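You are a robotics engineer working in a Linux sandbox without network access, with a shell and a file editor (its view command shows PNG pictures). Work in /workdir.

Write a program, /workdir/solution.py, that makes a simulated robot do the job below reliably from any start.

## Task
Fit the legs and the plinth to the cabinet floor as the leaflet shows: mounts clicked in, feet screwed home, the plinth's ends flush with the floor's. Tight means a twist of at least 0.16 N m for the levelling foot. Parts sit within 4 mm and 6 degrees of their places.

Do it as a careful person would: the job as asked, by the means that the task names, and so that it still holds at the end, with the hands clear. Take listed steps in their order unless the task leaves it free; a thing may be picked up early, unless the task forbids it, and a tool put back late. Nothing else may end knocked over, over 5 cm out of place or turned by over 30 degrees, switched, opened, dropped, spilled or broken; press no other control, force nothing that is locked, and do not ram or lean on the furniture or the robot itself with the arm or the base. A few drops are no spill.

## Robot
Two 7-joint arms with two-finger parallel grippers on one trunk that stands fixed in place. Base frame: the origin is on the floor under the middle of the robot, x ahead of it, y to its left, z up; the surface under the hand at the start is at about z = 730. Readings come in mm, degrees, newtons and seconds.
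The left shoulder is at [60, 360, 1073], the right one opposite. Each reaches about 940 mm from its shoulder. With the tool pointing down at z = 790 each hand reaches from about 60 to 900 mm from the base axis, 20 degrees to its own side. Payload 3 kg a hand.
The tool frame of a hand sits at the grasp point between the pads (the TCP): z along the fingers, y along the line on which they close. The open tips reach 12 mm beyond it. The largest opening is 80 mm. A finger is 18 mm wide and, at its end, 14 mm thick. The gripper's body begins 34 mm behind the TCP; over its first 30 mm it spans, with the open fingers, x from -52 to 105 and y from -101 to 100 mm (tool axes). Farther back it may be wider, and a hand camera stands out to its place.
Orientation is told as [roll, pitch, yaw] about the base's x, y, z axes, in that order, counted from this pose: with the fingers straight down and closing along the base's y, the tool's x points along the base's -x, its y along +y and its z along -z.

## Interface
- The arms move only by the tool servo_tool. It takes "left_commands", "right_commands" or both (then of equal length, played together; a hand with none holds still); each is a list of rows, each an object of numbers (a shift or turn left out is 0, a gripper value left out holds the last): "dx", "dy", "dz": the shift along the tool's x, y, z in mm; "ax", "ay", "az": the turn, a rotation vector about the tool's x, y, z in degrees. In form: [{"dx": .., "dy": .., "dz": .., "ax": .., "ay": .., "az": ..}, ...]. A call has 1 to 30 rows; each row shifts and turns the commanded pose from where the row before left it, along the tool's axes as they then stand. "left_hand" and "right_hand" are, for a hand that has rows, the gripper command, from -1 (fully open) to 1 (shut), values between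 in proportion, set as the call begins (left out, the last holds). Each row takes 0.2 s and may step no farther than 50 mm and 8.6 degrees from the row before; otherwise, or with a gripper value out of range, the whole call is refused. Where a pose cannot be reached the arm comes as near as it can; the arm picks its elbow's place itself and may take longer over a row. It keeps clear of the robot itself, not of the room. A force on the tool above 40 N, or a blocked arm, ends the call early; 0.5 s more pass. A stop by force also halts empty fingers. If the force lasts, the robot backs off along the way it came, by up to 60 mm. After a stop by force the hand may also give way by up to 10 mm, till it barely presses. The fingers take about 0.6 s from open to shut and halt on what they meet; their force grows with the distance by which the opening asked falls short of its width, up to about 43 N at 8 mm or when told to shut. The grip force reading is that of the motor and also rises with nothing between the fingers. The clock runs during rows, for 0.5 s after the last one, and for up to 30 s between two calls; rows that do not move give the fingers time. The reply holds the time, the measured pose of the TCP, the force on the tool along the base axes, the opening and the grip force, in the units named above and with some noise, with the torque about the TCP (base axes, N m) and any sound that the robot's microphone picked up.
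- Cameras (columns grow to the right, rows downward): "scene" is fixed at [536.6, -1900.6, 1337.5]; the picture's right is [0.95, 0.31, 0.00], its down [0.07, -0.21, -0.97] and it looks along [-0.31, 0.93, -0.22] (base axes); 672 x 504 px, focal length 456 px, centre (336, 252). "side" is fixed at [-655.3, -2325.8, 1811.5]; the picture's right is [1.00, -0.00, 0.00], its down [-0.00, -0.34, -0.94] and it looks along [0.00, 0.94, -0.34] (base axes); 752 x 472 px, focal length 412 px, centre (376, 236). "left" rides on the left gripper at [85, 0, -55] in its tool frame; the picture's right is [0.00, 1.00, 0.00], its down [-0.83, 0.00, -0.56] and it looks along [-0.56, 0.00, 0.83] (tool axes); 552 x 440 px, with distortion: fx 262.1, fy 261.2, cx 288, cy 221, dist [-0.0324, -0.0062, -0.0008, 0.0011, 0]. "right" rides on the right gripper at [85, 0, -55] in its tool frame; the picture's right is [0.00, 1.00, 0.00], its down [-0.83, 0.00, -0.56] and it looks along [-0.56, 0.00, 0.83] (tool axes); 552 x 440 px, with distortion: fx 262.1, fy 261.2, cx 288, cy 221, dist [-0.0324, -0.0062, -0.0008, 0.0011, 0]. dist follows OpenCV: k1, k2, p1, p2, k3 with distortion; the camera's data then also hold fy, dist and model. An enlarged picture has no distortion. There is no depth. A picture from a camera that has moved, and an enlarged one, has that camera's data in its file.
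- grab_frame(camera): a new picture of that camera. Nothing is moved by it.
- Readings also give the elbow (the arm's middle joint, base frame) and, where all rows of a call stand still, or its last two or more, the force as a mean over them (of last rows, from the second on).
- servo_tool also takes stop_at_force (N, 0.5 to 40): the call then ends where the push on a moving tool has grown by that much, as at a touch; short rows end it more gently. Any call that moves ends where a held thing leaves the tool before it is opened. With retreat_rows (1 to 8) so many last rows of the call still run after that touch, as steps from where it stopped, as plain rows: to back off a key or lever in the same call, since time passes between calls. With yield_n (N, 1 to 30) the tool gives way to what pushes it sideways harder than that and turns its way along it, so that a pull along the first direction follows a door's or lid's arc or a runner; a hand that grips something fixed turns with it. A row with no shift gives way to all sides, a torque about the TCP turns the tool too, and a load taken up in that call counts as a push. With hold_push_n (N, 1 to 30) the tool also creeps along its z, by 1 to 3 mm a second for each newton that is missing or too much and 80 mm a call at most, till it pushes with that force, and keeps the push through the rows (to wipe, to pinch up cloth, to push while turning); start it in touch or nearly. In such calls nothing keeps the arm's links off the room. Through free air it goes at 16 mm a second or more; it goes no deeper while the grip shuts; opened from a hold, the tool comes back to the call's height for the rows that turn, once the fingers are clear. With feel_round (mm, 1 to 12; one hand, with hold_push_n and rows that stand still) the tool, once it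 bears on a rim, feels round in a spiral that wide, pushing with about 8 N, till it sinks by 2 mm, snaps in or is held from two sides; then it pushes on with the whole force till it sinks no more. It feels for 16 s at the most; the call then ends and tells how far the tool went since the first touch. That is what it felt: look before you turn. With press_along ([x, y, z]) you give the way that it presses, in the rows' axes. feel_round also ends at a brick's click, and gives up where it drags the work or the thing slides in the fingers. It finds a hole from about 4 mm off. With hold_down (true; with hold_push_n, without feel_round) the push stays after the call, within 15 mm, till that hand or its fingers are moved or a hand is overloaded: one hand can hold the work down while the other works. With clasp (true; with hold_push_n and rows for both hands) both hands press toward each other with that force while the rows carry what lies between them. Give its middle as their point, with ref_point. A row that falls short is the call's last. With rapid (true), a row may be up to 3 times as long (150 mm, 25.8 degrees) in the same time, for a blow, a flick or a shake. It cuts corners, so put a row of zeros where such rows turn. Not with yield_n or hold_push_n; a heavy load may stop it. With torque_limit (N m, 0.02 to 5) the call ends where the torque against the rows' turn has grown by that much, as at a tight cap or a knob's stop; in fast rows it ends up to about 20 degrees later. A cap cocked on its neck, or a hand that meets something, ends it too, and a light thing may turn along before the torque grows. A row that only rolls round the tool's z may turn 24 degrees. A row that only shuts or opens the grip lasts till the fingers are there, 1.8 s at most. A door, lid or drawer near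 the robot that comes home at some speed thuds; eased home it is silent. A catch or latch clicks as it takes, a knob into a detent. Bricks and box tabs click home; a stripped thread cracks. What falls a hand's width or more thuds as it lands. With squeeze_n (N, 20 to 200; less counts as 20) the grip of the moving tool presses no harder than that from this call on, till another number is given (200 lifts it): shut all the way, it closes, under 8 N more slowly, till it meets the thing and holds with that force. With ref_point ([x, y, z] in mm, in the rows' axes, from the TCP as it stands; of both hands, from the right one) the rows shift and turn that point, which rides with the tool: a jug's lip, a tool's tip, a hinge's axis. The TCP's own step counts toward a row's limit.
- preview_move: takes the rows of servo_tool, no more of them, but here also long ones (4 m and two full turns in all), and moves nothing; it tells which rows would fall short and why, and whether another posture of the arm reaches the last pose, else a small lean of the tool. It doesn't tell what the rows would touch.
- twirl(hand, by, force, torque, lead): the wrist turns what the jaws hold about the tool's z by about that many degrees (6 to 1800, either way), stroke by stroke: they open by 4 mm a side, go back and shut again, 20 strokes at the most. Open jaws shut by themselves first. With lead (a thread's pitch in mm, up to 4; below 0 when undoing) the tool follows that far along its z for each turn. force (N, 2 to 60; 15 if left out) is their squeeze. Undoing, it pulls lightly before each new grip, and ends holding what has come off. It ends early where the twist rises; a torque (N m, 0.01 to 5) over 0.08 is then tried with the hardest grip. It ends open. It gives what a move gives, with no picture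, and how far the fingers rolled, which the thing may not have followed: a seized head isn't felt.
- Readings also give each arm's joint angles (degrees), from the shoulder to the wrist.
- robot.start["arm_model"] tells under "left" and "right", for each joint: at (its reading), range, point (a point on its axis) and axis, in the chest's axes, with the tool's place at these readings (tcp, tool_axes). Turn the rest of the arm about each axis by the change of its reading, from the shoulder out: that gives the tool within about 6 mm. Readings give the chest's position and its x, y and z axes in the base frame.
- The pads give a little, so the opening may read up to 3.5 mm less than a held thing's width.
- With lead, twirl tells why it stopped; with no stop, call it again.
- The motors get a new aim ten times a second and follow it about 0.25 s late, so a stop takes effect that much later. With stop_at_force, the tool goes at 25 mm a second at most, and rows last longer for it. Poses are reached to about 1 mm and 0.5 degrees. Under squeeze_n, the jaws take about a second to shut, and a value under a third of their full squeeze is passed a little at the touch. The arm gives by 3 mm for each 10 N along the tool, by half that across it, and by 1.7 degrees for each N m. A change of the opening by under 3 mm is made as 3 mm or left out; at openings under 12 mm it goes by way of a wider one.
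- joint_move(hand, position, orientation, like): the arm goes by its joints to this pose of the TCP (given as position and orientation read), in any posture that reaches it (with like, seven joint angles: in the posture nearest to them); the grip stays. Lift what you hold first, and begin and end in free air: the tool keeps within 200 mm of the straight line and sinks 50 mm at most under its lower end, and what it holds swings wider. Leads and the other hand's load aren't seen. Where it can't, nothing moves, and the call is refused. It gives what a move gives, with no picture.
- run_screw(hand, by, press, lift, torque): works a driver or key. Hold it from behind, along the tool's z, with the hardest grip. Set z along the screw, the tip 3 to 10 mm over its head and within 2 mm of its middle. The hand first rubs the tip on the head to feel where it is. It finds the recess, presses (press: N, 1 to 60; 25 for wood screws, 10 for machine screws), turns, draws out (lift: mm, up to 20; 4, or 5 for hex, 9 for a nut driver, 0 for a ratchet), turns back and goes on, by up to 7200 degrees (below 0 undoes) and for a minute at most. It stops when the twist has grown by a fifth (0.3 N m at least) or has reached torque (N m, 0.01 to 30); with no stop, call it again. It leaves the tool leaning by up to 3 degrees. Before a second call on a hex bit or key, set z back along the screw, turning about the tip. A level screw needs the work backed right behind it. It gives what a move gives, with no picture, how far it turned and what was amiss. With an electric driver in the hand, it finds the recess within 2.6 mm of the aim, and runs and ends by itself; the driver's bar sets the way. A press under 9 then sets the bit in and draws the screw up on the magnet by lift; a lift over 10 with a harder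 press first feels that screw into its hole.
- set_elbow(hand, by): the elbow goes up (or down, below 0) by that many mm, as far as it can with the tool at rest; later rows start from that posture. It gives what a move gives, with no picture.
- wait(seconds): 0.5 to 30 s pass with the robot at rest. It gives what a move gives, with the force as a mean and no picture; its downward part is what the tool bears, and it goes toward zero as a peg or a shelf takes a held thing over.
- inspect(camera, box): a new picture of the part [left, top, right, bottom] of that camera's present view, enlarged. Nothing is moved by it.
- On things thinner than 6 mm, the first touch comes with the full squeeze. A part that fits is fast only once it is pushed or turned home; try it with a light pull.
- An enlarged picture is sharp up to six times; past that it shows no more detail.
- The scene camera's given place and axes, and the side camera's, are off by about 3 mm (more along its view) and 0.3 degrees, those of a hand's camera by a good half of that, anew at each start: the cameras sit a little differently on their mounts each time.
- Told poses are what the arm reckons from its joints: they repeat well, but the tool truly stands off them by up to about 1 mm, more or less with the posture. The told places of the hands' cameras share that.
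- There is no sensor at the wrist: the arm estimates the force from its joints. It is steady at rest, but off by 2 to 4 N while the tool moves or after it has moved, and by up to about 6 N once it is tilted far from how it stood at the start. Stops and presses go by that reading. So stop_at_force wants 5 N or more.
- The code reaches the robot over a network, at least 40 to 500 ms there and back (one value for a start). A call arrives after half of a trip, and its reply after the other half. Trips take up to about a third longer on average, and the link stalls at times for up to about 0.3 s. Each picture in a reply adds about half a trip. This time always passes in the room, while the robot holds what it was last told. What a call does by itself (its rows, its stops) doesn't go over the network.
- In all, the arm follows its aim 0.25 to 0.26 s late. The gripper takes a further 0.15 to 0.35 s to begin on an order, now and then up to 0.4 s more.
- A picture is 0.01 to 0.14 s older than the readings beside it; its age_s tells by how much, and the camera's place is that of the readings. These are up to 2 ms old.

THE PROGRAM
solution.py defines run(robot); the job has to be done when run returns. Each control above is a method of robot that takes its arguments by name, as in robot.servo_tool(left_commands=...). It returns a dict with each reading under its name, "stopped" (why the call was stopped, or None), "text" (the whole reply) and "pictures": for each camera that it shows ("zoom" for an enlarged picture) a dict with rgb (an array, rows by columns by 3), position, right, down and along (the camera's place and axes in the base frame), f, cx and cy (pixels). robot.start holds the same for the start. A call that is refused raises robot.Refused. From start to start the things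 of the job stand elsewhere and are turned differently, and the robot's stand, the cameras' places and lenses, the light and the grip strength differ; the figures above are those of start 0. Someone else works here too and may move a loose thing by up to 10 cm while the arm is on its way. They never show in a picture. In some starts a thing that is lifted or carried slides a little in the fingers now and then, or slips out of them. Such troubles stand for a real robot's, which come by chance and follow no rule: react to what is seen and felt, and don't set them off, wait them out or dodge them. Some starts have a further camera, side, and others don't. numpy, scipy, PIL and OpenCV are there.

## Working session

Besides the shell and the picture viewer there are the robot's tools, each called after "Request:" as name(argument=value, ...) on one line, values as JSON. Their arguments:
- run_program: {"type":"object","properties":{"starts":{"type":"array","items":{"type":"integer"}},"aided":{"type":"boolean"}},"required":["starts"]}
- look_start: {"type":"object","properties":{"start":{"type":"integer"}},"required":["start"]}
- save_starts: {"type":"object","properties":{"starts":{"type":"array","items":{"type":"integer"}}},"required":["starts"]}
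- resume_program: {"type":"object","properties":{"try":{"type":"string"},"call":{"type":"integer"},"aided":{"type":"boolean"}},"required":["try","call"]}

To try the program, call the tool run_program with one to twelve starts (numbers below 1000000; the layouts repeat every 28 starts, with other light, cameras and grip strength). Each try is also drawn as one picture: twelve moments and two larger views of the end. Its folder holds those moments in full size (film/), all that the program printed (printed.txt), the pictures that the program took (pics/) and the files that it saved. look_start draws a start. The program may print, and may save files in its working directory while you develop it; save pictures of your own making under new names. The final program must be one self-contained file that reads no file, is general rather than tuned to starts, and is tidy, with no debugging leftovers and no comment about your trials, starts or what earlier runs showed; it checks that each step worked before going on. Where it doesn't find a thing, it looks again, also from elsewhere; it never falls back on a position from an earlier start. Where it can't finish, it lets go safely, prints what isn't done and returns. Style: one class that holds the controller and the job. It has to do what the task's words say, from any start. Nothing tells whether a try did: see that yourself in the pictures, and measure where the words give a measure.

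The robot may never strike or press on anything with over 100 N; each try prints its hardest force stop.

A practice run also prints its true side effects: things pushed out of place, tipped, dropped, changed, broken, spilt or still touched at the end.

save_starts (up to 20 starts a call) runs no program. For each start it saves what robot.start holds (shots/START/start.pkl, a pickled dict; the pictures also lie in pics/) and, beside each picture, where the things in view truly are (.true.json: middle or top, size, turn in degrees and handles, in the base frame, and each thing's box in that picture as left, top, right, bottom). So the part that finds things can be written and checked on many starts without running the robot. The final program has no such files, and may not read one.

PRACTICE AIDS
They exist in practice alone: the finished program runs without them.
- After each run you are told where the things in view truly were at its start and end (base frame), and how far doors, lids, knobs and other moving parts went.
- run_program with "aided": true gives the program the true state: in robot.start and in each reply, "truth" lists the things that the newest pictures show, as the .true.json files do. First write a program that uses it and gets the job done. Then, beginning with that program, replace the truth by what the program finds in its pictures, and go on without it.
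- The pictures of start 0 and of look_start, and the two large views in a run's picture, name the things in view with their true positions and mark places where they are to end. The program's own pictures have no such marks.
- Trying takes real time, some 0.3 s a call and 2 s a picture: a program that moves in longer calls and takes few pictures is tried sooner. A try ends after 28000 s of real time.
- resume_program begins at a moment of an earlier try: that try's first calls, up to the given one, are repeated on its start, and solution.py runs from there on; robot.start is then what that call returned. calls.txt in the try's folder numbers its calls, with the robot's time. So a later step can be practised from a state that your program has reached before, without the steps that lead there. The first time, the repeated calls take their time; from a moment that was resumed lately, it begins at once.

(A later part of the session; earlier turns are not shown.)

```bash
cd /workdir && ls -R dev | head -50 && cat dev/p1_geom.py
```

```text
dev:
base.py
build.sh
e1.py
e2.py
e3.py
mt.py
p1_geom.py
p2_models.py
p3_ctrl.py
truth.py
vt.py
x_common.py
"""Fits leg mounts, plinth clips, legs, levelling feet and the plinth to a cabinet floor.

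Lengths are in mm and poses are 4x4 matrices in the robot's base frame.
"""
from types import SimpleNamespace as Record

import cv2
import numpy as np
from scipy import ndimage
from scipy.spatial import cKDTree
from scipy.spatial.transform import Rotation

X, Y, Z = np.eye(3)


# ---------------------------------------------------------------- poses

def turn(axis, degrees):
    return Rotation.from_rotvec(np.radians(degrees) * np.asarray(axis, float)).as_matrix()


def pose(rotation=np.eye(3), position=(0, 0, 0)):
    out = np.eye(4)
    out[:3, :3], out[:3, 3] = rotation, position
    return out


def inverse(frame):
    return pose(frame[:3, :3].T, -frame[:3, :3].T @ frame[:3, 3])


def apply(frame, points):
    return np.asarray(points, float) @ frame[:3, :3].T + frame[:3, 3]


def shifted(frame, by):
    return pose(frame[:3, :3], frame[:3, 3] + by)


def unit(vector):
    return vector / np.maximum(np.linalg.norm(vector, axis=-1, keepdims=True), 1e-9)


def turn_between(first, second):
    """Rotation vector (degrees, base axes) from one pose's orientation to another's."""
    return Rotation.from_matrix(second[:3, :3] @ first[:3, :3].T).as_rotvec(degrees=True)


def distance(first, second):
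    return float(np.linalg.norm(first[:3, 3] - second[:3, 3]))


def lean(frame):
    """Degrees between a pose's z axis and straight up."""
    return float(np.degrees(np.arccos(np.clip(frame[2, 2], -1, 1))))


def heading(vector):
    return float(np.degrees(np.arctan2(vector[1], vector[0])))


def wrapped(degrees, period=360):
    return (degrees + period / 2) % period - period / 2


# ---------------------------------------------------------------- shapes

def circle(radius, x=0.0, y=0.0, sides=32):
    angles = np.arange(sides) * 2 * np.pi / sides
    return np.c_[x + radius * np.cos(angles), y + radius * np.sin(angles)]


def rectangle(x0, x1, y0, y1):
    return np.array([[x0, y0], [x1, y0], [x1, y1], [x0, y1]], float)


def square(side):
    return rectangle(-side / 2, side / 2, -side / 2, side / 2)


def rounded_square(side, radius):
    angles = np.radians(np.linspace(0, 90, 5))
    corner = side / 2 - radius + radius * np.c_[np.cos(angles), np.sin(angles)]
    return np.vstack([corner @ turn(Z, 90 * k)[:2, :2].T for k in range(4)])


def prism(outline, bottom, top, holes=(), soft=False):
    """An upright convex prism with holes in its top. Soft edges only count as outlines."""
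    along = unit(np.roll(outline, -1, 0) - outline)
    walls = np.c_[along[:, 1], -along[:, 0], np.zeros(len(outline))]
    lower, upper = (np.c_[outline, np.full(len(outline), z)] for z in (bottom, top))
    edges = []
    for i in range(len(outline)):
        j = (i + 1) % len(outline)
        edges.append((upper[i], upper[j], Z, walls[i], soft))
        edges.append((lower[i], lower[j], -Z, walls[i], True))
        edges.append((lower[j], upper[j], walls[i], walls[j], soft or len(outline) > 4))
    for hole in holes:
        rim = np.c_[hole, np.full(len(hole), top)]
        for a, b in zip(rim, np.roll(rim, -1, 0)):
            edges.append((a, b, Z, np.cross(Z, unit(b - a)), soft))
    offsets = np.r_[(walls * lower).sum(1), top, -bottom]
    return Record(corners=np.vstack([lower, upper]), normals=np.vstack([walls, Z, -Z]), offsets=offsets, edges=edges)


def shape(*solids, spacing=2.0):
    """Solids joined to one body, with points along its edges for matching and over its skin for clearance."""
    rows, skin = [], []
    for solid in solids:
        for a, b, face, other, outline_only in solid.edges:
            count = max(1, int(np.linalg.norm(b - a) / spacing + 0.37))
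            for share in (np.arange(count) + 0.5) / count:
                rows.append(np.r_[a + share * (b - a), unit(b - a), face, other, outline_only])
        skin.append(solid.corners)
    rows = np.array(rows)
    skin = np.vstack(skin + [rows[:, :3]])
    skin = skin[np.unique(np.round(skin / 4), axis=0, return_index=True)[1]]
    corners = np.vstack([solid.corners for solid in solids])
    return Record(solids=solids, points=rows[:, :3], tangents=rows[:, 3:6], faces=rows[:, 6:9], others=rows[:, 9:12],
                  outline_only=rows[:, 12] > 0, skin=skin, corners=corners,
                  middle=(corners.min(0) + corners.max(0)) / 2)


def hidden(solids, points, eye, grow=-0.1):
    """Which points lie behind or inside the solids, seen from the eye."""
    out = np.zeros(len(points), bool)
    for solid in solids:
        outside = points @ solid.normals.T - (solid.offsets + grow)
        rate = (eye - points) @ solid.normals.T
        crossing = -outside / np.where(np.abs(rate) < 1e-9, 1e-9, rate)
        enters = np.where(rate < -1e-9, crossing, 0).max(1).clip(0)
        leaves = np.where(rate < -1e-9, 1, crossing).min(1).clip(None, 1)
        out |= enters < leaves
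    return out


# ---------------------------------------------------------------- pictures

def make_view(picture, correction=np.eye(4)):
    """A picture with its camera's pose (x right, y down, z along) and what stands in front of it."""
    axes = Rotation.from_matrix(np.c_[picture["right"], picture["down"], picture["along"]]).as_matrix()
    rgb = np.asarray(picture["rgb"])
    return Record(rgb=rgb, pose=pose(axes, picture["position"]) @ correction,
                  focal=np.array([picture["f"], picture.get("fy", picture["f"])]),
                  centre=np.array([picture["cx"], picture["cy"]]) - PIXEL_MIDDLE,
                  distortion=np.array(picture.get("dist", np.zeros(5)), float),
                  size=np.array(rgb.shape[1::-1]), blurred={}, blockers=[])


PIXEL_MIDDLE = 0.5


def project(view, points):
    local = apply(inverse(view.pose), np.atleast_2d(points))
    x, y = (local[:, :2] / np.maximum(local[:, 2:], 1.0)).clip(-2, 2).T
    k1, k2, p1, p2, k3 = view.distortion
    r2 = x * x + y * y
    radial = 1 + r2.clip(0, 2.5) * (k1 + r2.clip(0, 2.5) * (k2 + r2.clip(0, 2.5) * k3))
    bent = np.c_[x * radial + 2 * p1 * x * y + p2 * (r2 + 2 * x * x), y * radial + p1 * (r2 + 2 * y * y) + 2 * p2 * x * y]
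    return bent * view.focal + view.centre


def on_plane(view, pixels, height):
    """Where the rays through these pixels meet a level plane."""
    flat = (np.atleast_2d(pixels).astype(float) - view.centre) / view.focal
    flat = cv2.undistortPoints(flat[:, None], np.eye(3), view.distortion)[:, 0]
    rays = np.c_[flat, np.ones(len(flat))] @ view.pose[:3, :3].T
    return view.pose[:3, 3] + rays * ((height - view.pose[2, 3]) / np.minimum(rays[:, 2:], -1e-3))


def in_picture(view, pixels, border=2):
    return ((pixels >= border) & (pixels <= view.size - 1 - border)).all(1)


def blocked(view, points):
    out = np.zeros(len(points), bool)
    for body, at in view.blockers:
        back = inverse(at)
        out |= hidden(body.solids, apply(back, points), apply(back, view.pose[:3, 3]), grow=0.6)
    return out


def log_image(view, step=1):
    if step not in view.blurred:
        view.blurred[step] = np.log(cv2.GaussianBlur(view.rgb.astype(np.float32), (0, 0), 0.8 * step) + 14)
    return view.blurred[step]


def sample(image, pixels):
    return cv2.remap(image, pixels.astype(np.float32), None, cv2.INTER_LINEAR, borderMode=cv2.BORDER_REPLICATE)


def match_edges(view, body, at, reach):
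    """For the body's visible edge points: how far (mm, across the edge) the picture shows an edge, and how clearly."""
    eye = apply(inverse(at), view.pose[:3, 3])
    facing, other = (((eye - body.points) * normals).sum(1) > 0 for normals in (body.faces, body.others))
    index = np.flatnonzero(np.where(body.outline_only, facing ^ other, facing | other))
    index = index[in_picture(view, project(view, apply(at, body.points[index])), 3)]
    index = index[~hidden(body.solids, body.points[index], eye)]
    index = index[~blocked(view, apply(at, body.points[index]))]
    if len(index) < 3:
        return None
    points, tangents = apply(at, body.points[index]), body.tangents[index] @ at[:3, :3].T
    across = unit(np.cross(points - view.pose[:3, 3], tangents))
    pixels = project(view, points)
    along = unit(project(view, points + 0.1 * tangents) - pixels)
    normal = along[:, ::-1] * [1, -1]
    scale = ((project(view, points + 0.1 * across) - pixels) * normal).sum(1) / 0.1
    normal, scale = normal * np.sign(scale)[:, None], np.abs(scale).clip(1e-3)
    span = max(reach * np.median(scale), 2.0)
    step = 1 if span < 12 else 2 if span < 26 else 4
    offsets = np.arange(-int(span / step) - 3, int(span / step) + 4) * step
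    lines = pixels[:, None] + offsets[None, :, None] * normal[:, None]
    profile = sum(sample(log_image(view, step), lines + k * step * along[:, None]) for k in (-1.5, 0, 1.5)) / 3
    slope = np.linalg.norm(profile[:, 2:] - profile[:, :-2], axis=2) / np.sqrt(3)
    before, here, after = slope[:, :-2], slope[:, 1:-1], slope[:, 2:]
    merit = (here >= before) * (here >= after) * here / (here + 0.12) * np.exp(-(offsets[2:-2] / span) ** 2)
    rows, best = np.arange(len(index)), merit.argmax(1)
    before, here, after = before[rows, best], here[rows, best], after[rows, best]
    peak = offsets[2:-2][best] + step * (0.5 * (after - before) / np.maximum(2 * here - before - after, 1e-6)).clip(-1, 1)
    return Record(index=index, points=points, across=across, miss=peak / scale, grain=1 / np.median(scale),
                  clarity=here ** 2 / (here ** 2 + 0.045 ** 2) * (merit[rows, best] > 0))


def edge_terms(found, about, reach):
    """Rows, residuals and robust weights of the least squares problem for a small turn about a point and a shift."""
    rows = np.c_[np.cross(found.points - about, found.across) * np.pi / 180, found.across]
    spread = max(reach / 3, 0.6 * found.grain)
    weight = found.clarity / (1 + (found.miss / spread) ** 2) ** 2 / max(spread, 0.3) ** 2
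    return rows, found.miss, weight


def fit_pose(views, body, start, slack, reaches=(4, 3, 2, 2, 1.2, 0.8, 0.6), axes=np.eye(3)):
    """Moves a body till its edges lie on the pictures'. Slack: expected error of the start about and along the axes."""
    at, about = start, apply(start, body.middle)
    both = np.kron(np.eye(2), axes)
    prior = both @ np.diag(1 / np.square(slack)) @ both.T
    for reach in reaches:
        centre = apply(at, body.middle)
        matrix, vector = prior.copy(), -prior @ np.r_[turn_between(start, at), centre - about]
        for view in views:
            found = match_edges(view, body, at, reach)
            if found:
                rows, miss, weight = edge_terms(found, centre, reach)
                matrix += (rows.T * weight) @ rows
                vector += (rows.T * weight) @ miss
        step = np.linalg.solve(matrix, vector)
        rotation = Rotation.from_rotvec(step[:3], degrees=True).as_matrix() @ at[:3, :3]
        at = pose(rotation, centre + step[3:] - rotation @ body.middle)
    return at


def edge_score(views, body, at, within=0.6):
    """The share of the body's visible edges that the pictures confirm."""
    marks = []
    for view in views:
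        found = match_edges(view, body, at, 1.5 * within)
        if found:
            marks.append(found.clarity * np.exp(-(found.miss / max(within, found.grain)) ** 2))
    marks = np.concatenate(marks or [[]])
    return float(marks.sum() / max(len(marks), 25))
```

```bash
cd /workdir && cat dev/p2_models.py dev/p3_ctrl.py dev/x_common.py dev/e2.py dev/e3.py dev/build.sh dev/vt.py dev/mt.py dev/truth.py
```

```text
# ---------------------------------------------------------------- the things and the hand

TABLE = 730.0
FLOOR_TOP = TABLE + 26
SEATS = [(-40, -112), (-40, 112), (55, -112), (55, 112)]
PLATE, LEG_LENGTH, CHANNEL = 3.0, 77.5, 37.2

SHAPES = {
    "mount": shape(prism(rounded_square(51.9, 5.7), 0.1, 2.9, soft=True), prism(square(30.15), 3, 24, [square(22.7)]),
                   *(prism(circle(3.9, x, sides=12), -10.6, 0, soft=True) for x in (-16, 16))),
    "clip": shape(prism(square(37.4), 0, 18, [square(31)]), prism(rectangle(18, 30, -6, 6), 0, 17.95, soft=True),
                  prism(rectangle(29.2, 31.6, -15.85, 15.85), 0, 33.6, soft=True),
                  prism(rectangle(42.9, 45.4, -15.85, 15.85), 0, 17.6, soft=True),
                  prism(rectangle(31, 43.5, -15.8, 15.8), 0, 3.1, soft=True)),
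    "leg": shape(prism(square(21.7), 0, 20.8, soft=True), prism(circle(14.55), 20.8, LEG_LENGTH, [circle(10.28)])),
    "foot": shape(prism(circle(22.9, sides=48), 0, 15.7), prism(circle(8.8, sides=16), -13, 0, soft=True)),
    "floor": shape(prism(rectangle(-90, 90, -150, 150), -8, 0,
                         [circle(4.25, x, y + dy, 24) for x, y in SEATS for dy in (-16, 16)], soft=True), spacing=4),
    "plinth": shape(prism(rectangle(-5, 5, -150, 150), 0, 85), spacing=4),
}

DOWN = np.diag([-1.0, 1.0, -1.0])
CAMERA = pose(np.c_[Y, [-0.8269, 0, -0.5624], [-0.5624, 0, 0.8269]], [85, 0, -55])
HANDS = ("left", "right")
ROW_KEYS = ("dx", "dy", "dz", "ax", "ay", "az")
SIDE = {"left": 1, "right": -1}


def finger_boxes(gap):
    """The fingers in the tool's frame, as rows of x0, x1, y0, y1, z0, z1."""
    half = gap / 2
    boxes = np.array([[-9, 9, half, half + 14, -6, 12], [-10, 10, half + 7, half + 21, -16, -6],
                      [-11, 11, half + 11, half + 27, -34, -16]])
    return np.vstack([boxes, boxes[:, [0, 1, 3, 2, 4, 5]] * [1, 1, -1, -1, 1, 1]])


PALM_BOXES = np.array([[-19, 19, -103, 103, -70, -34], [-30, 30, -103, 103, -112, -70], [-54, -19, -18, 18, -84, -45],
                       [72, 110, -15, 15, -85, -47], [19, 80, -8, 8, -100, -70]], float)


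def box_body(boxes):
    return Record(solids=[prism(rectangle(*box[:4]), *box[4:]) for box in boxes])


def tool_pose(position, yaw=0.0, tilt=(0, 0, 0)):
    """The tool pointing down, turned by yaw and then leant by a level rotation vector."""
    return pose(Rotation.from_rotvec(tilt, degrees=True).as_matrix() @ turn(Z, yaw) @ DOWN, position)


def yaw_and_tilt(tool):
    axis = np.cross(-Z, tool[:3, 2])
    tilt = unit(axis) * np.degrees(np.arctan2(np.linalg.norm(axis), -tool[2, 2]))
    return heading(Rotation.from_rotvec(-tilt, degrees=True).apply(-tool[:3, 0])), tilt


def viewpoint(target, away, slope, bearing, facing_back=False):
    """The tool pose whose camera looks at a point from that far, down that slope and along that bearing."""
    pitch = 55.8 - slope if not facing_back else 124.2 - slope
    tool = tool_pose((0, 0, 0), bearing + 180 * facing_back, -pitch * turn(Z, bearing) @ Y)
    camera = tool @ CAMERA
    return shifted(tool, target - away * camera[:3, 2] - camera[:3, 3])


class Fitter:
    """Drives the two arms and does the job."""

    def __init__(self, robot):
        self.robot = robot
        self.reading = robot.start
        chest = np.array(robot.start["chest position"], float)
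        self.shoulder = {hand: chest + robot.start["arm_model"][hand]["point"][0] for hand in HANDS}
        self.wide = {hand: make_view(robot.start["pictures"][hand]) for hand in HANDS}
        self.aim = {hand: self.tool(hand) for hand in HANDS}

    # ------------------------------------------------------------ arms

    def command(self, name, **arguments):
        self.reading = getattr(self.robot, name)(**arguments)
        return self.reading

    def tool(self, hand):
        angles = Rotation.from_euler("xyz", self.reading[hand + "_orientation"], degrees=True)
        return pose(angles.as_matrix() @ DOWN, self.reading[hand + "_position"])

    def gap(self, hand):
        return self.reading[hand + "_finger_gap"]

    def force(self, hand):
        return np.array(self.reading[hand + "_ft_force"], float)

    def wrist_yaw(self, hand, tool):
        """The tool's yaw, counted the way round that the wrist can turn, and the angle left to the wrist's stops."""
        middle = heading(tool[:3, 3] - self.shoulder[hand]) - 45 * SIDE[hand]
        off = wrapped(yaw_and_tilt(tool)[0] - middle)
        return middle + off, 164 - abs(off)

    def path(self, hand, start, goal, step):
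        (yaw0, _), (yaw1, _) = self.wrist_yaw(hand, start), self.wrist_yaw(hand, goal)
        tilt0, tilt1 = yaw_and_tilt(start)[1], yaw_and_tilt(goal)[1]
        if abs(wrapped(yaw1 - yaw0)) < 20:
            yaw1 = yaw0 + wrapped(yaw1 - yaw0)
        count = int(max(distance(start, goal) / step, np.hypot(yaw1 - yaw0, np.linalg.norm(tilt1 - tilt0)) / 7.5)) + 1
        return [tool_pose(start[:3, 3] + share * (goal - start)[:3, 3], yaw0 + share * (yaw1 - yaw0),
                          tilt0 + share * (tilt1 - tilt0)) for share in np.arange(1, count + 1) / count]

    def rows(self, hand, goals, step):
        poses = [self.aim[hand]]
        for goal in goals:
            poses += self.path(hand, poses[-1], goal, step)
        steps = [inverse(before) @ after for before, after in zip(poses, poses[1:])]
        return [dict(zip(ROW_KEYS, np.r_[move[:3, 3], turn_between(np.eye(4), move)].tolist()))
                for move in steps]

    def servo(self, hand, rows, opening=None, **options):
        """Plays rows and keeps track of the pose that the arm aims at, which rows count from."""
        if opening is not None:
            options[hand + "_hand"] = float(np.clip(1 - opening / 40, -1, 1))
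        stopped = self.command("servo_tool", **{hand + "_commands": rows}, **options)["stopped"]
        aim, tool = self.aim[hand], self.tool(hand)
        for row in rows:
            step = [row.get(key, 0.0) for key in ROW_KEYS]
            aim = aim @ pose(Rotation.from_rotvec(step[3:], degrees=True).as_matrix(), step[:3])
        off = turn_between(aim, tool)
        trust = 1.0 if stopped or distance(aim, tool) > 1.2 or np.linalg.norm(off) > 1.0 else 0.3
        self.aim[hand] = pose(Rotation.from_rotvec(trust * off, degrees=True).as_matrix() @ aim[:3, :3],
                              aim[:3, 3] + trust * (tool - aim)[:3, 3])
        return stopped

    def move(self, hand, *goals, step=45.0, **options):
        """Goes through the poses in straight lines; returns why it stopped, if it did."""
        rows = self.rows(hand, goals, step)
        for first in range(0, len(rows), 30):
            stopped = self.servo(hand, rows[first:first + 30], **options)
            if stopped:
                return stopped
        return None

    def set_fingers(self, hand, opening, **options):
        self.servo(hand, [{}] * 5, opening, **options)

    # ------------------------------------------------------------ cameras

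    def look(self, hand, target=None, span=None):
        """A picture by a hand's camera: the whole, or enlarged to that span round a target."""
        tool = self.tool(hand)
        if target is None:
            view = make_view(self.robot.grab_frame(camera=hand)["pictures"][hand])
        else:
            wide = self.wide[hand]
            wide.pose = tool @ CAMERA
            depth = max(apply(inverse(wide.pose), target)[2], 40)
            size = np.clip(span * wide.focal[1] / depth / wide.size[1], 1 / 6, 1) * wide.size
            corner = np.clip(project(wide, target)[0] - size / 2, 0, wide.size - size)
            box = [int(round(value)) for value in (*corner, *(corner + size))]
            view = make_view(self.robot.inspect(camera=hand, box=box)["pictures"]["zoom"])
        view.blockers = [(box_body(np.vstack([finger_boxes(self.gap(hand)), PALM_BOXES[:1]])), tool)]
        return view

import pickle,time
NAMES={'mount':'leg mount','clip':'plinth clip','leg':'cabinet leg','foot':'levelling foot','plinth':'plinth board','floor':'cabinet floor'}
def ps(T): return f"{np.round(T[:3,3],2)} yaw {heading(T[:3,0]):.2f} lean {lean(T):.2f}"
class X0(Fitter):
    k=0
    def st(s,h,tag=''):
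        l=s.reading
        extra=[x for x in l['text'].split('\n') if not x.startswith(('left_','right_','chest','time','left joints','right joints'))]
        print(f"{tag} t={l['time']:.1f}",l[h+'_position'],l[h+'_orientation'],'F',l[h+'_ft_force'],'T',l[h+'_ft_torque'],'gap',l[h+'_finger_gap'],extra or '')
    def keep(s,v,name,*fits):
        im=(((v.rgb/255.)**0.6*255)).astype(np.uint8)[:,:,::-1].copy()
        for body,at in fits:
            f=match_edges(v,body,at,1.0)
            if f:
                for p,m,c in zip(project(v,f.points),f.miss,f.clarity):
                    col=(0,255,0) if abs(m)<max(0.3,f.grain) and c>0.4 else (0,0,255) if c>0.4 else (255,128,0)
                    cv2.circle(im,(int(p[0]*16),int(p[1]*16)),16,col,-1,cv2.LINE_AA,4)
        cv2.imwrite(name+'.png',im)
    def true_pose(s,h,kind,near):
        T=[t for t in s.robot.grab_frame(camera=h)['truth'] if t['name']==NAMES[kind]]
        t=min(T,key=lambda t:np.hypot(t['centre'][0]-near[0],t['centre'][1]-near[1]))
        R=turn(Z,t['yaw']-90*(kind=='clip')+90*(kind=='plinth'))
        return pose(R,np.array(t['centre'])-R@SHAPES[kind].middle)
    def xpick(s,h,kind,near,yaw,z,width):
        """yaw: tool yaw relative to part x; z: TCP height in part frame"""
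        s.move(h,shifted(s.tool(h),[0,0,max(0,920-s.tool(h)[2,3])]),tool_pose([near[0],near[1],920],0),opening=80)
        P=s.true_pose(h,kind,near)
        G=tool_pose([0,0,z],yaw); s.move(h,shifted(P@G,[0,0,90]))
        P=s.true_pose(h,kind,P[:3,3]); s.move(h,shifted(P@G,[0,0,70]))
        v=s.look(h,apply(P,SHAPES[kind].middle),100); P2=fit_pose([v],SHAPES[kind],P,[.3,.3,3 if kind!='foot' else .01,3,3,1]); print('seen',np.round(P2[:3,3]-P[:3,3],1),round(edge_score([v],SHAPES[kind],P2),2))
        P=P2
        s.move(h,P@G,step=20,opening=width+16); s.set_fingers(h,0); s.st(h,'grip')
        s.move(h,shifted(P@G,[0,0,170]),step=30)
        if s.gap(h)<5: return s.xpick(h,kind,near,yaw,z,width)
        return inverse(G)
    def inhand(s,h,kind,H,name):
        T=s.tool(h); v=s.look(h,apply(T@H,SHAPES[kind].middle),85)
        P=fit_pose([v],SHAPES[kind],T@H,[1,3,3 if kind!='foot' else .01,3,2,3],axes=T[:3,:3],reaches=(8,6,4,3,2,2,1.2,.8,.6))
        s.keep(v,name,(SHAPES[kind],P)); H2=inverse(T)@P
        print('inhand',np.round(H2[:3,3],2),np.round(turn_between(H,H2),2),edge_score([v],SHAPES[kind],P))
        return H2
def xplace(s,h,kind,H,S,ref,refpose,name,depth,push):
    s.move(h,shifted(S@inverse(H),[0,0,130]))
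    H=s.inhand(h,kind,H,name+'h')
    if kind=='leg' and 0: pass
    g=S@inverse(H); s.move(h,shifted(g,[0,0,depth+35]-30*g[:3,0]))
    v=s.look(h,apply(refpose,[0,0,{'floor':0,'mount':12,'leg':70}[ref]]) if ref!='floor' else S[:3,3],80); v.blockers.append((SHAPES[kind],s.tool(h)@H))
    F2=fit_pose([v],SHAPES[ref],refpose,[.05,.05,.3,3,3,3] if ref=='floor' else [.3,.3,1,3,3,3]); s.keep(v,name+'t',(SHAPES[ref],F2)); print(ref,ps(F2),edge_score([v],SHAPES[ref],F2))
    S=F2@inverse(refpose)@S
    goal=S@inverse(H); print('goal',np.round(goal[:3,3],2))
    s.move(h,shifted(goal,[0,0,depth+15]),shifted(goal,[0,0,depth+3]),step=12); s.st(h,'above')
    s.move(h,shifted(goal,[0,0,-2]),step=2,stop_at_force=8); s.st(h,'touch')
    for f in push:
        s.servo(h,[{}]*8,hold_push_n=f); s.st(h,f'push{f}')
    return S,goal
def leave(s,h,kind,S,name,w):
    s.set_fingers(h,w); s.st(h,'open')
    s.move(h,shifted(s.tool(h),[0,0,80]))
    v=s.look(h,apply(S,SHAPES[kind].middle),100); P=fit_pose([v],SHAPES[kind],S,[3,3,3,3,3,3]); s.keep(v,name+'d',(SHAPES[kind],P)); print('placed',ps(P))
    s.move(h,shifted(s.tool(h),[0,0,80]))
def run(robot):
    s=X0(robot); h='left'
    s.move('right',tool_pose([380,-480,1050]))
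    FL=pose(position=[586,150,756]); M={}
    for n,(near,seat) in enumerate((([403,183],0),([399,384],1))):
        H=s.xpick(h,'mount',near,90 if n else -90,18,30)
        S=FL@pose(turn(Z,-90 if n else 90),[*SEATS[seat],0])
        M[n],g=xplace(s,h,'mount',H,S,'floor',FL,f'm{n}',11,(15,22,30) if n else (30,))
        leave(s,h,'mount',M[n],f'm{n}',46)
    for n,near in enumerate(([392,269],[471,469])):
        H=s.xpick(h,'clip',near,180,14,37)
        S=pose(turn(Z,180),M[n][:3,3]+[0,0,3])
        S,g=xplace(s,h,'clip',H,S,'mount',M[n],f'c{n}',21,(10,20,30) if n else (10,))
        leave(s,h,'clip',S,f'c{n}',52)
    s.move(h,tool_pose([380,480,1050])); h='right'
    H=s.xpick(h,'leg',[634,-33],-90,68,29)
    S=pose(turn(Z,90),M[0][:3,3]+[0,0,3])
    L,g=xplace(s,h,'leg',H,S,'mount',M[0],'l0',21,(10,20,30))
    leave(s,h,'leg',L,'l0',46)
    H=s.xpick(h,'foot',[419,-105],-150,10,47)
    S=pose(turn(Z,150),L[:3,3]+[0,0,77.5])
    S,g=xplace(s,h,'foot',H,S,'leg',L,'f0',13,(6,))
    for i in range(3):
        s.command('twirl',hand=h,by=720,force=20,torque=0.25,lead=3); s.st(h,'twirl'); print(s.reading['stopped'])
    s.aim[h]=s.tool(h)
    leave(s,h,'foot',S,'f0',62)
def run(robot):
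    robot.start.setdefault('arm_model',{h:{'point':[[60,360*SIDE[h],0]]} for h in HANDS})
    for h in HANDS: robot.start['pictures'][h]=robot.grab_frame(camera=h)['pictures'][h]
    s=X0(robot); h='left'
    def down(): return s.tool(h)[2,3]<776
    for i in range(12):
        f=s.force(h); T=s.tool(h)
        d=T[:3,:3].T@np.array([f[0]*0.1,f[1]*0.1,-1.3 if f[2]<34 else 0])
        s.servo(h,[dict(dx=d[0],dy=d[1],dz=d[2]),{},{}]); s.st(h,'push')
    for k in ('az','ay','ax'):
        if down(): break
        s.servo(h,[{k:1},{k:1},{k:-1},{k:-1},{k:-1},{k:-1},{k:1},{k:1},{},{}],hold_push_n=25); s.st(h,k)
    s.servo(h,[{}]*25,hold_push_n=30,yield_n=2); s.st(h,'yield')
#!/bin/sh
# build.sh [experiment file]
cd /workdir
if [ -n "$1" ]; then cat dev/p[0-8]_*.py dev/x_common.py "$1" > solution.py; else cat dev/p[0-9]_*.py > solution.py; fi
python3 -m py_compile solution.py && rm -rf __pycache__
import sys,pickle; sys.path.insert(0,'/workdir/dev')
from p1_geom import *
import p1_geom as G
def lv(f): return make_view(pickle.load(open(f+'.pkl','rb')))
def overlay(view,body,at,reach=1.0,im=None,gain=1.0):
    im=(np.clip((view.rgb/255.)**0.6*255*gain,0,255)).astype(np.uint8)[:,:,::-1].copy() if im is None else im
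    f=match_edges(view,body,at,reach)
    if f:
        for p,m,c in zip(project(view,f.points),f.miss,f.clarity):
            col=(0,255,0) if abs(m)<max(0.3,f.grain) and c>0.4 else (0,0,255) if c>0.4 else (255,128,0)
            cv2.circle(im,(int(p[0]*16),int(p[1]*16)),16,col,-1,cv2.LINE_AA,4)
    return im
def sheet(ims,cols,out,sc=1):
    H=max(i.shape[0] for i in ims);W=max(i.shape[1] for i in ims); rows=(len(ims)+cols-1)//cols
    o=np.zeros((H*rows,W*cols,3),np.uint8)
    for k,i in enumerate(ims): o[k//cols*H:k//cols*H+i.shape[0],k%cols*W:k%cols*W+i.shape[1]]=i
    if sc!=1: o=cv2.resize(o,None,fx=sc,fy=sc,interpolation=cv2.INTER_AREA)
    cv2.imwrite(out,o)
def fitdims(make,d,free,views,poses,reaches=(2,1.5,1,1,.7,.7,.5,.5),share=None):
    """per-view pose + shared dims"""
    d=dict(d); poses=list(poses)
    for reach in reaches:
        b=make(**d); der=[]
        for k in free:
            e=dict(d); e[k]+=1e-4; der.append((make(**e).points-b.points)/1e-4)
        n=len(free)+6*len(views); A=np.eye(n)*0.05; g=np.zeros(n)
        for i,(v,T) in enumerate(zip(views,poses)):
            f=match_edges(v,b,T,reach); c=apply(T,b.middle); r,m,w=edge_terms(f,c,reach)
            J=np.zeros((len(m),n)); J[:,len(free)+6*i:len(free)+6*i+6]=r
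            for k,dd in enumerate(der): J[:,k]=((dd[f.index]@T[:3,:3].T)*f.across).sum(1)
            A+=(J.T*w)@J; g+=(J.T*w)@m
        s=np.linalg.solve(A,g)
        for k,x in zip(free,s): d[k]+=x
        for i,T in enumerate(poses):
            st=s[len(free)+6*i:len(free)+6*i+6]; c=apply(T,b.middle); R=Rotation.from_rotvec(st[:3],degrees=True).as_matrix()@T[:3,:3]
            poses[i]=pose(R,c+st[3:]-R@b.middle)
    return {k:round(float(v),2) for k,v in d.items()},poses
def ps(T): return f"{np.round(T[:3,3],2)} yaw {heading(T[:3,0]):.2f} lean {lean(T):.2f}"
import json
exec(open('/workdir/dev/p2_models.py').read())
def lp(run,n):
    import glob
    f=glob.glob(f'/workdir/runs/{run}*/pics/{n:03d}_*.png')[0]
    d=json.load(open(f[:-4]+'.json')); d['rgb']=cv2.imread(f)[:,:,::-1].copy()
    return make_view(d)
import sys,cv2,numpy as np
# usage: mt.py out cols [-r] [-s scale] files...
a=sys.argv[1:]; out=a[0]; cols=int(a[1]); a=a[2:]; rot=False; sc=1
while a[0].startswith('-'):
    if a[0]=='-r': rot=True; a=a[1:]
    elif a[0]=='-s': sc=float(a[1]); a=a[2:]
ims=[]
for f in a:
    im=cv2.imread(f)
    if rot: im=cv2.rotate(im,cv2.ROTATE_180)
    if sc!=1: im=cv2.resize(im,None,fx=sc,fy=sc,interpolation=cv2.INTER_AREA if sc<1 else cv2.INTER_CUBIC)
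    cv2.putText(im,f.split('/')[-1][:-4],(4,14),0,0.5,(0,0,255),1)
    ims.append(im)
H=max(i.shape[0] for i in ims);W=max(i.shape[1] for i in ims)
rows=(len(ims)+cols-1)//cols
o=np.zeros((H*rows,W*cols,3),np.uint8)
for k,i in enumerate(ims): o[k//cols*H:k//cols*H+i.shape[0],k%cols*W:k%cols*W+i.shape[1]]=i
cv2.imwrite(out,o)
import json,glob,numpy as np
def things(s):
    th={}
    for f in glob.glob(f'/workdir/shots/{s}/pics/*.true.json'):
        for t in json.load(open(f))['things']: th[(t['name'],tuple(t['centre']))]=t
    return [th[k] for k in sorted(th)]
```

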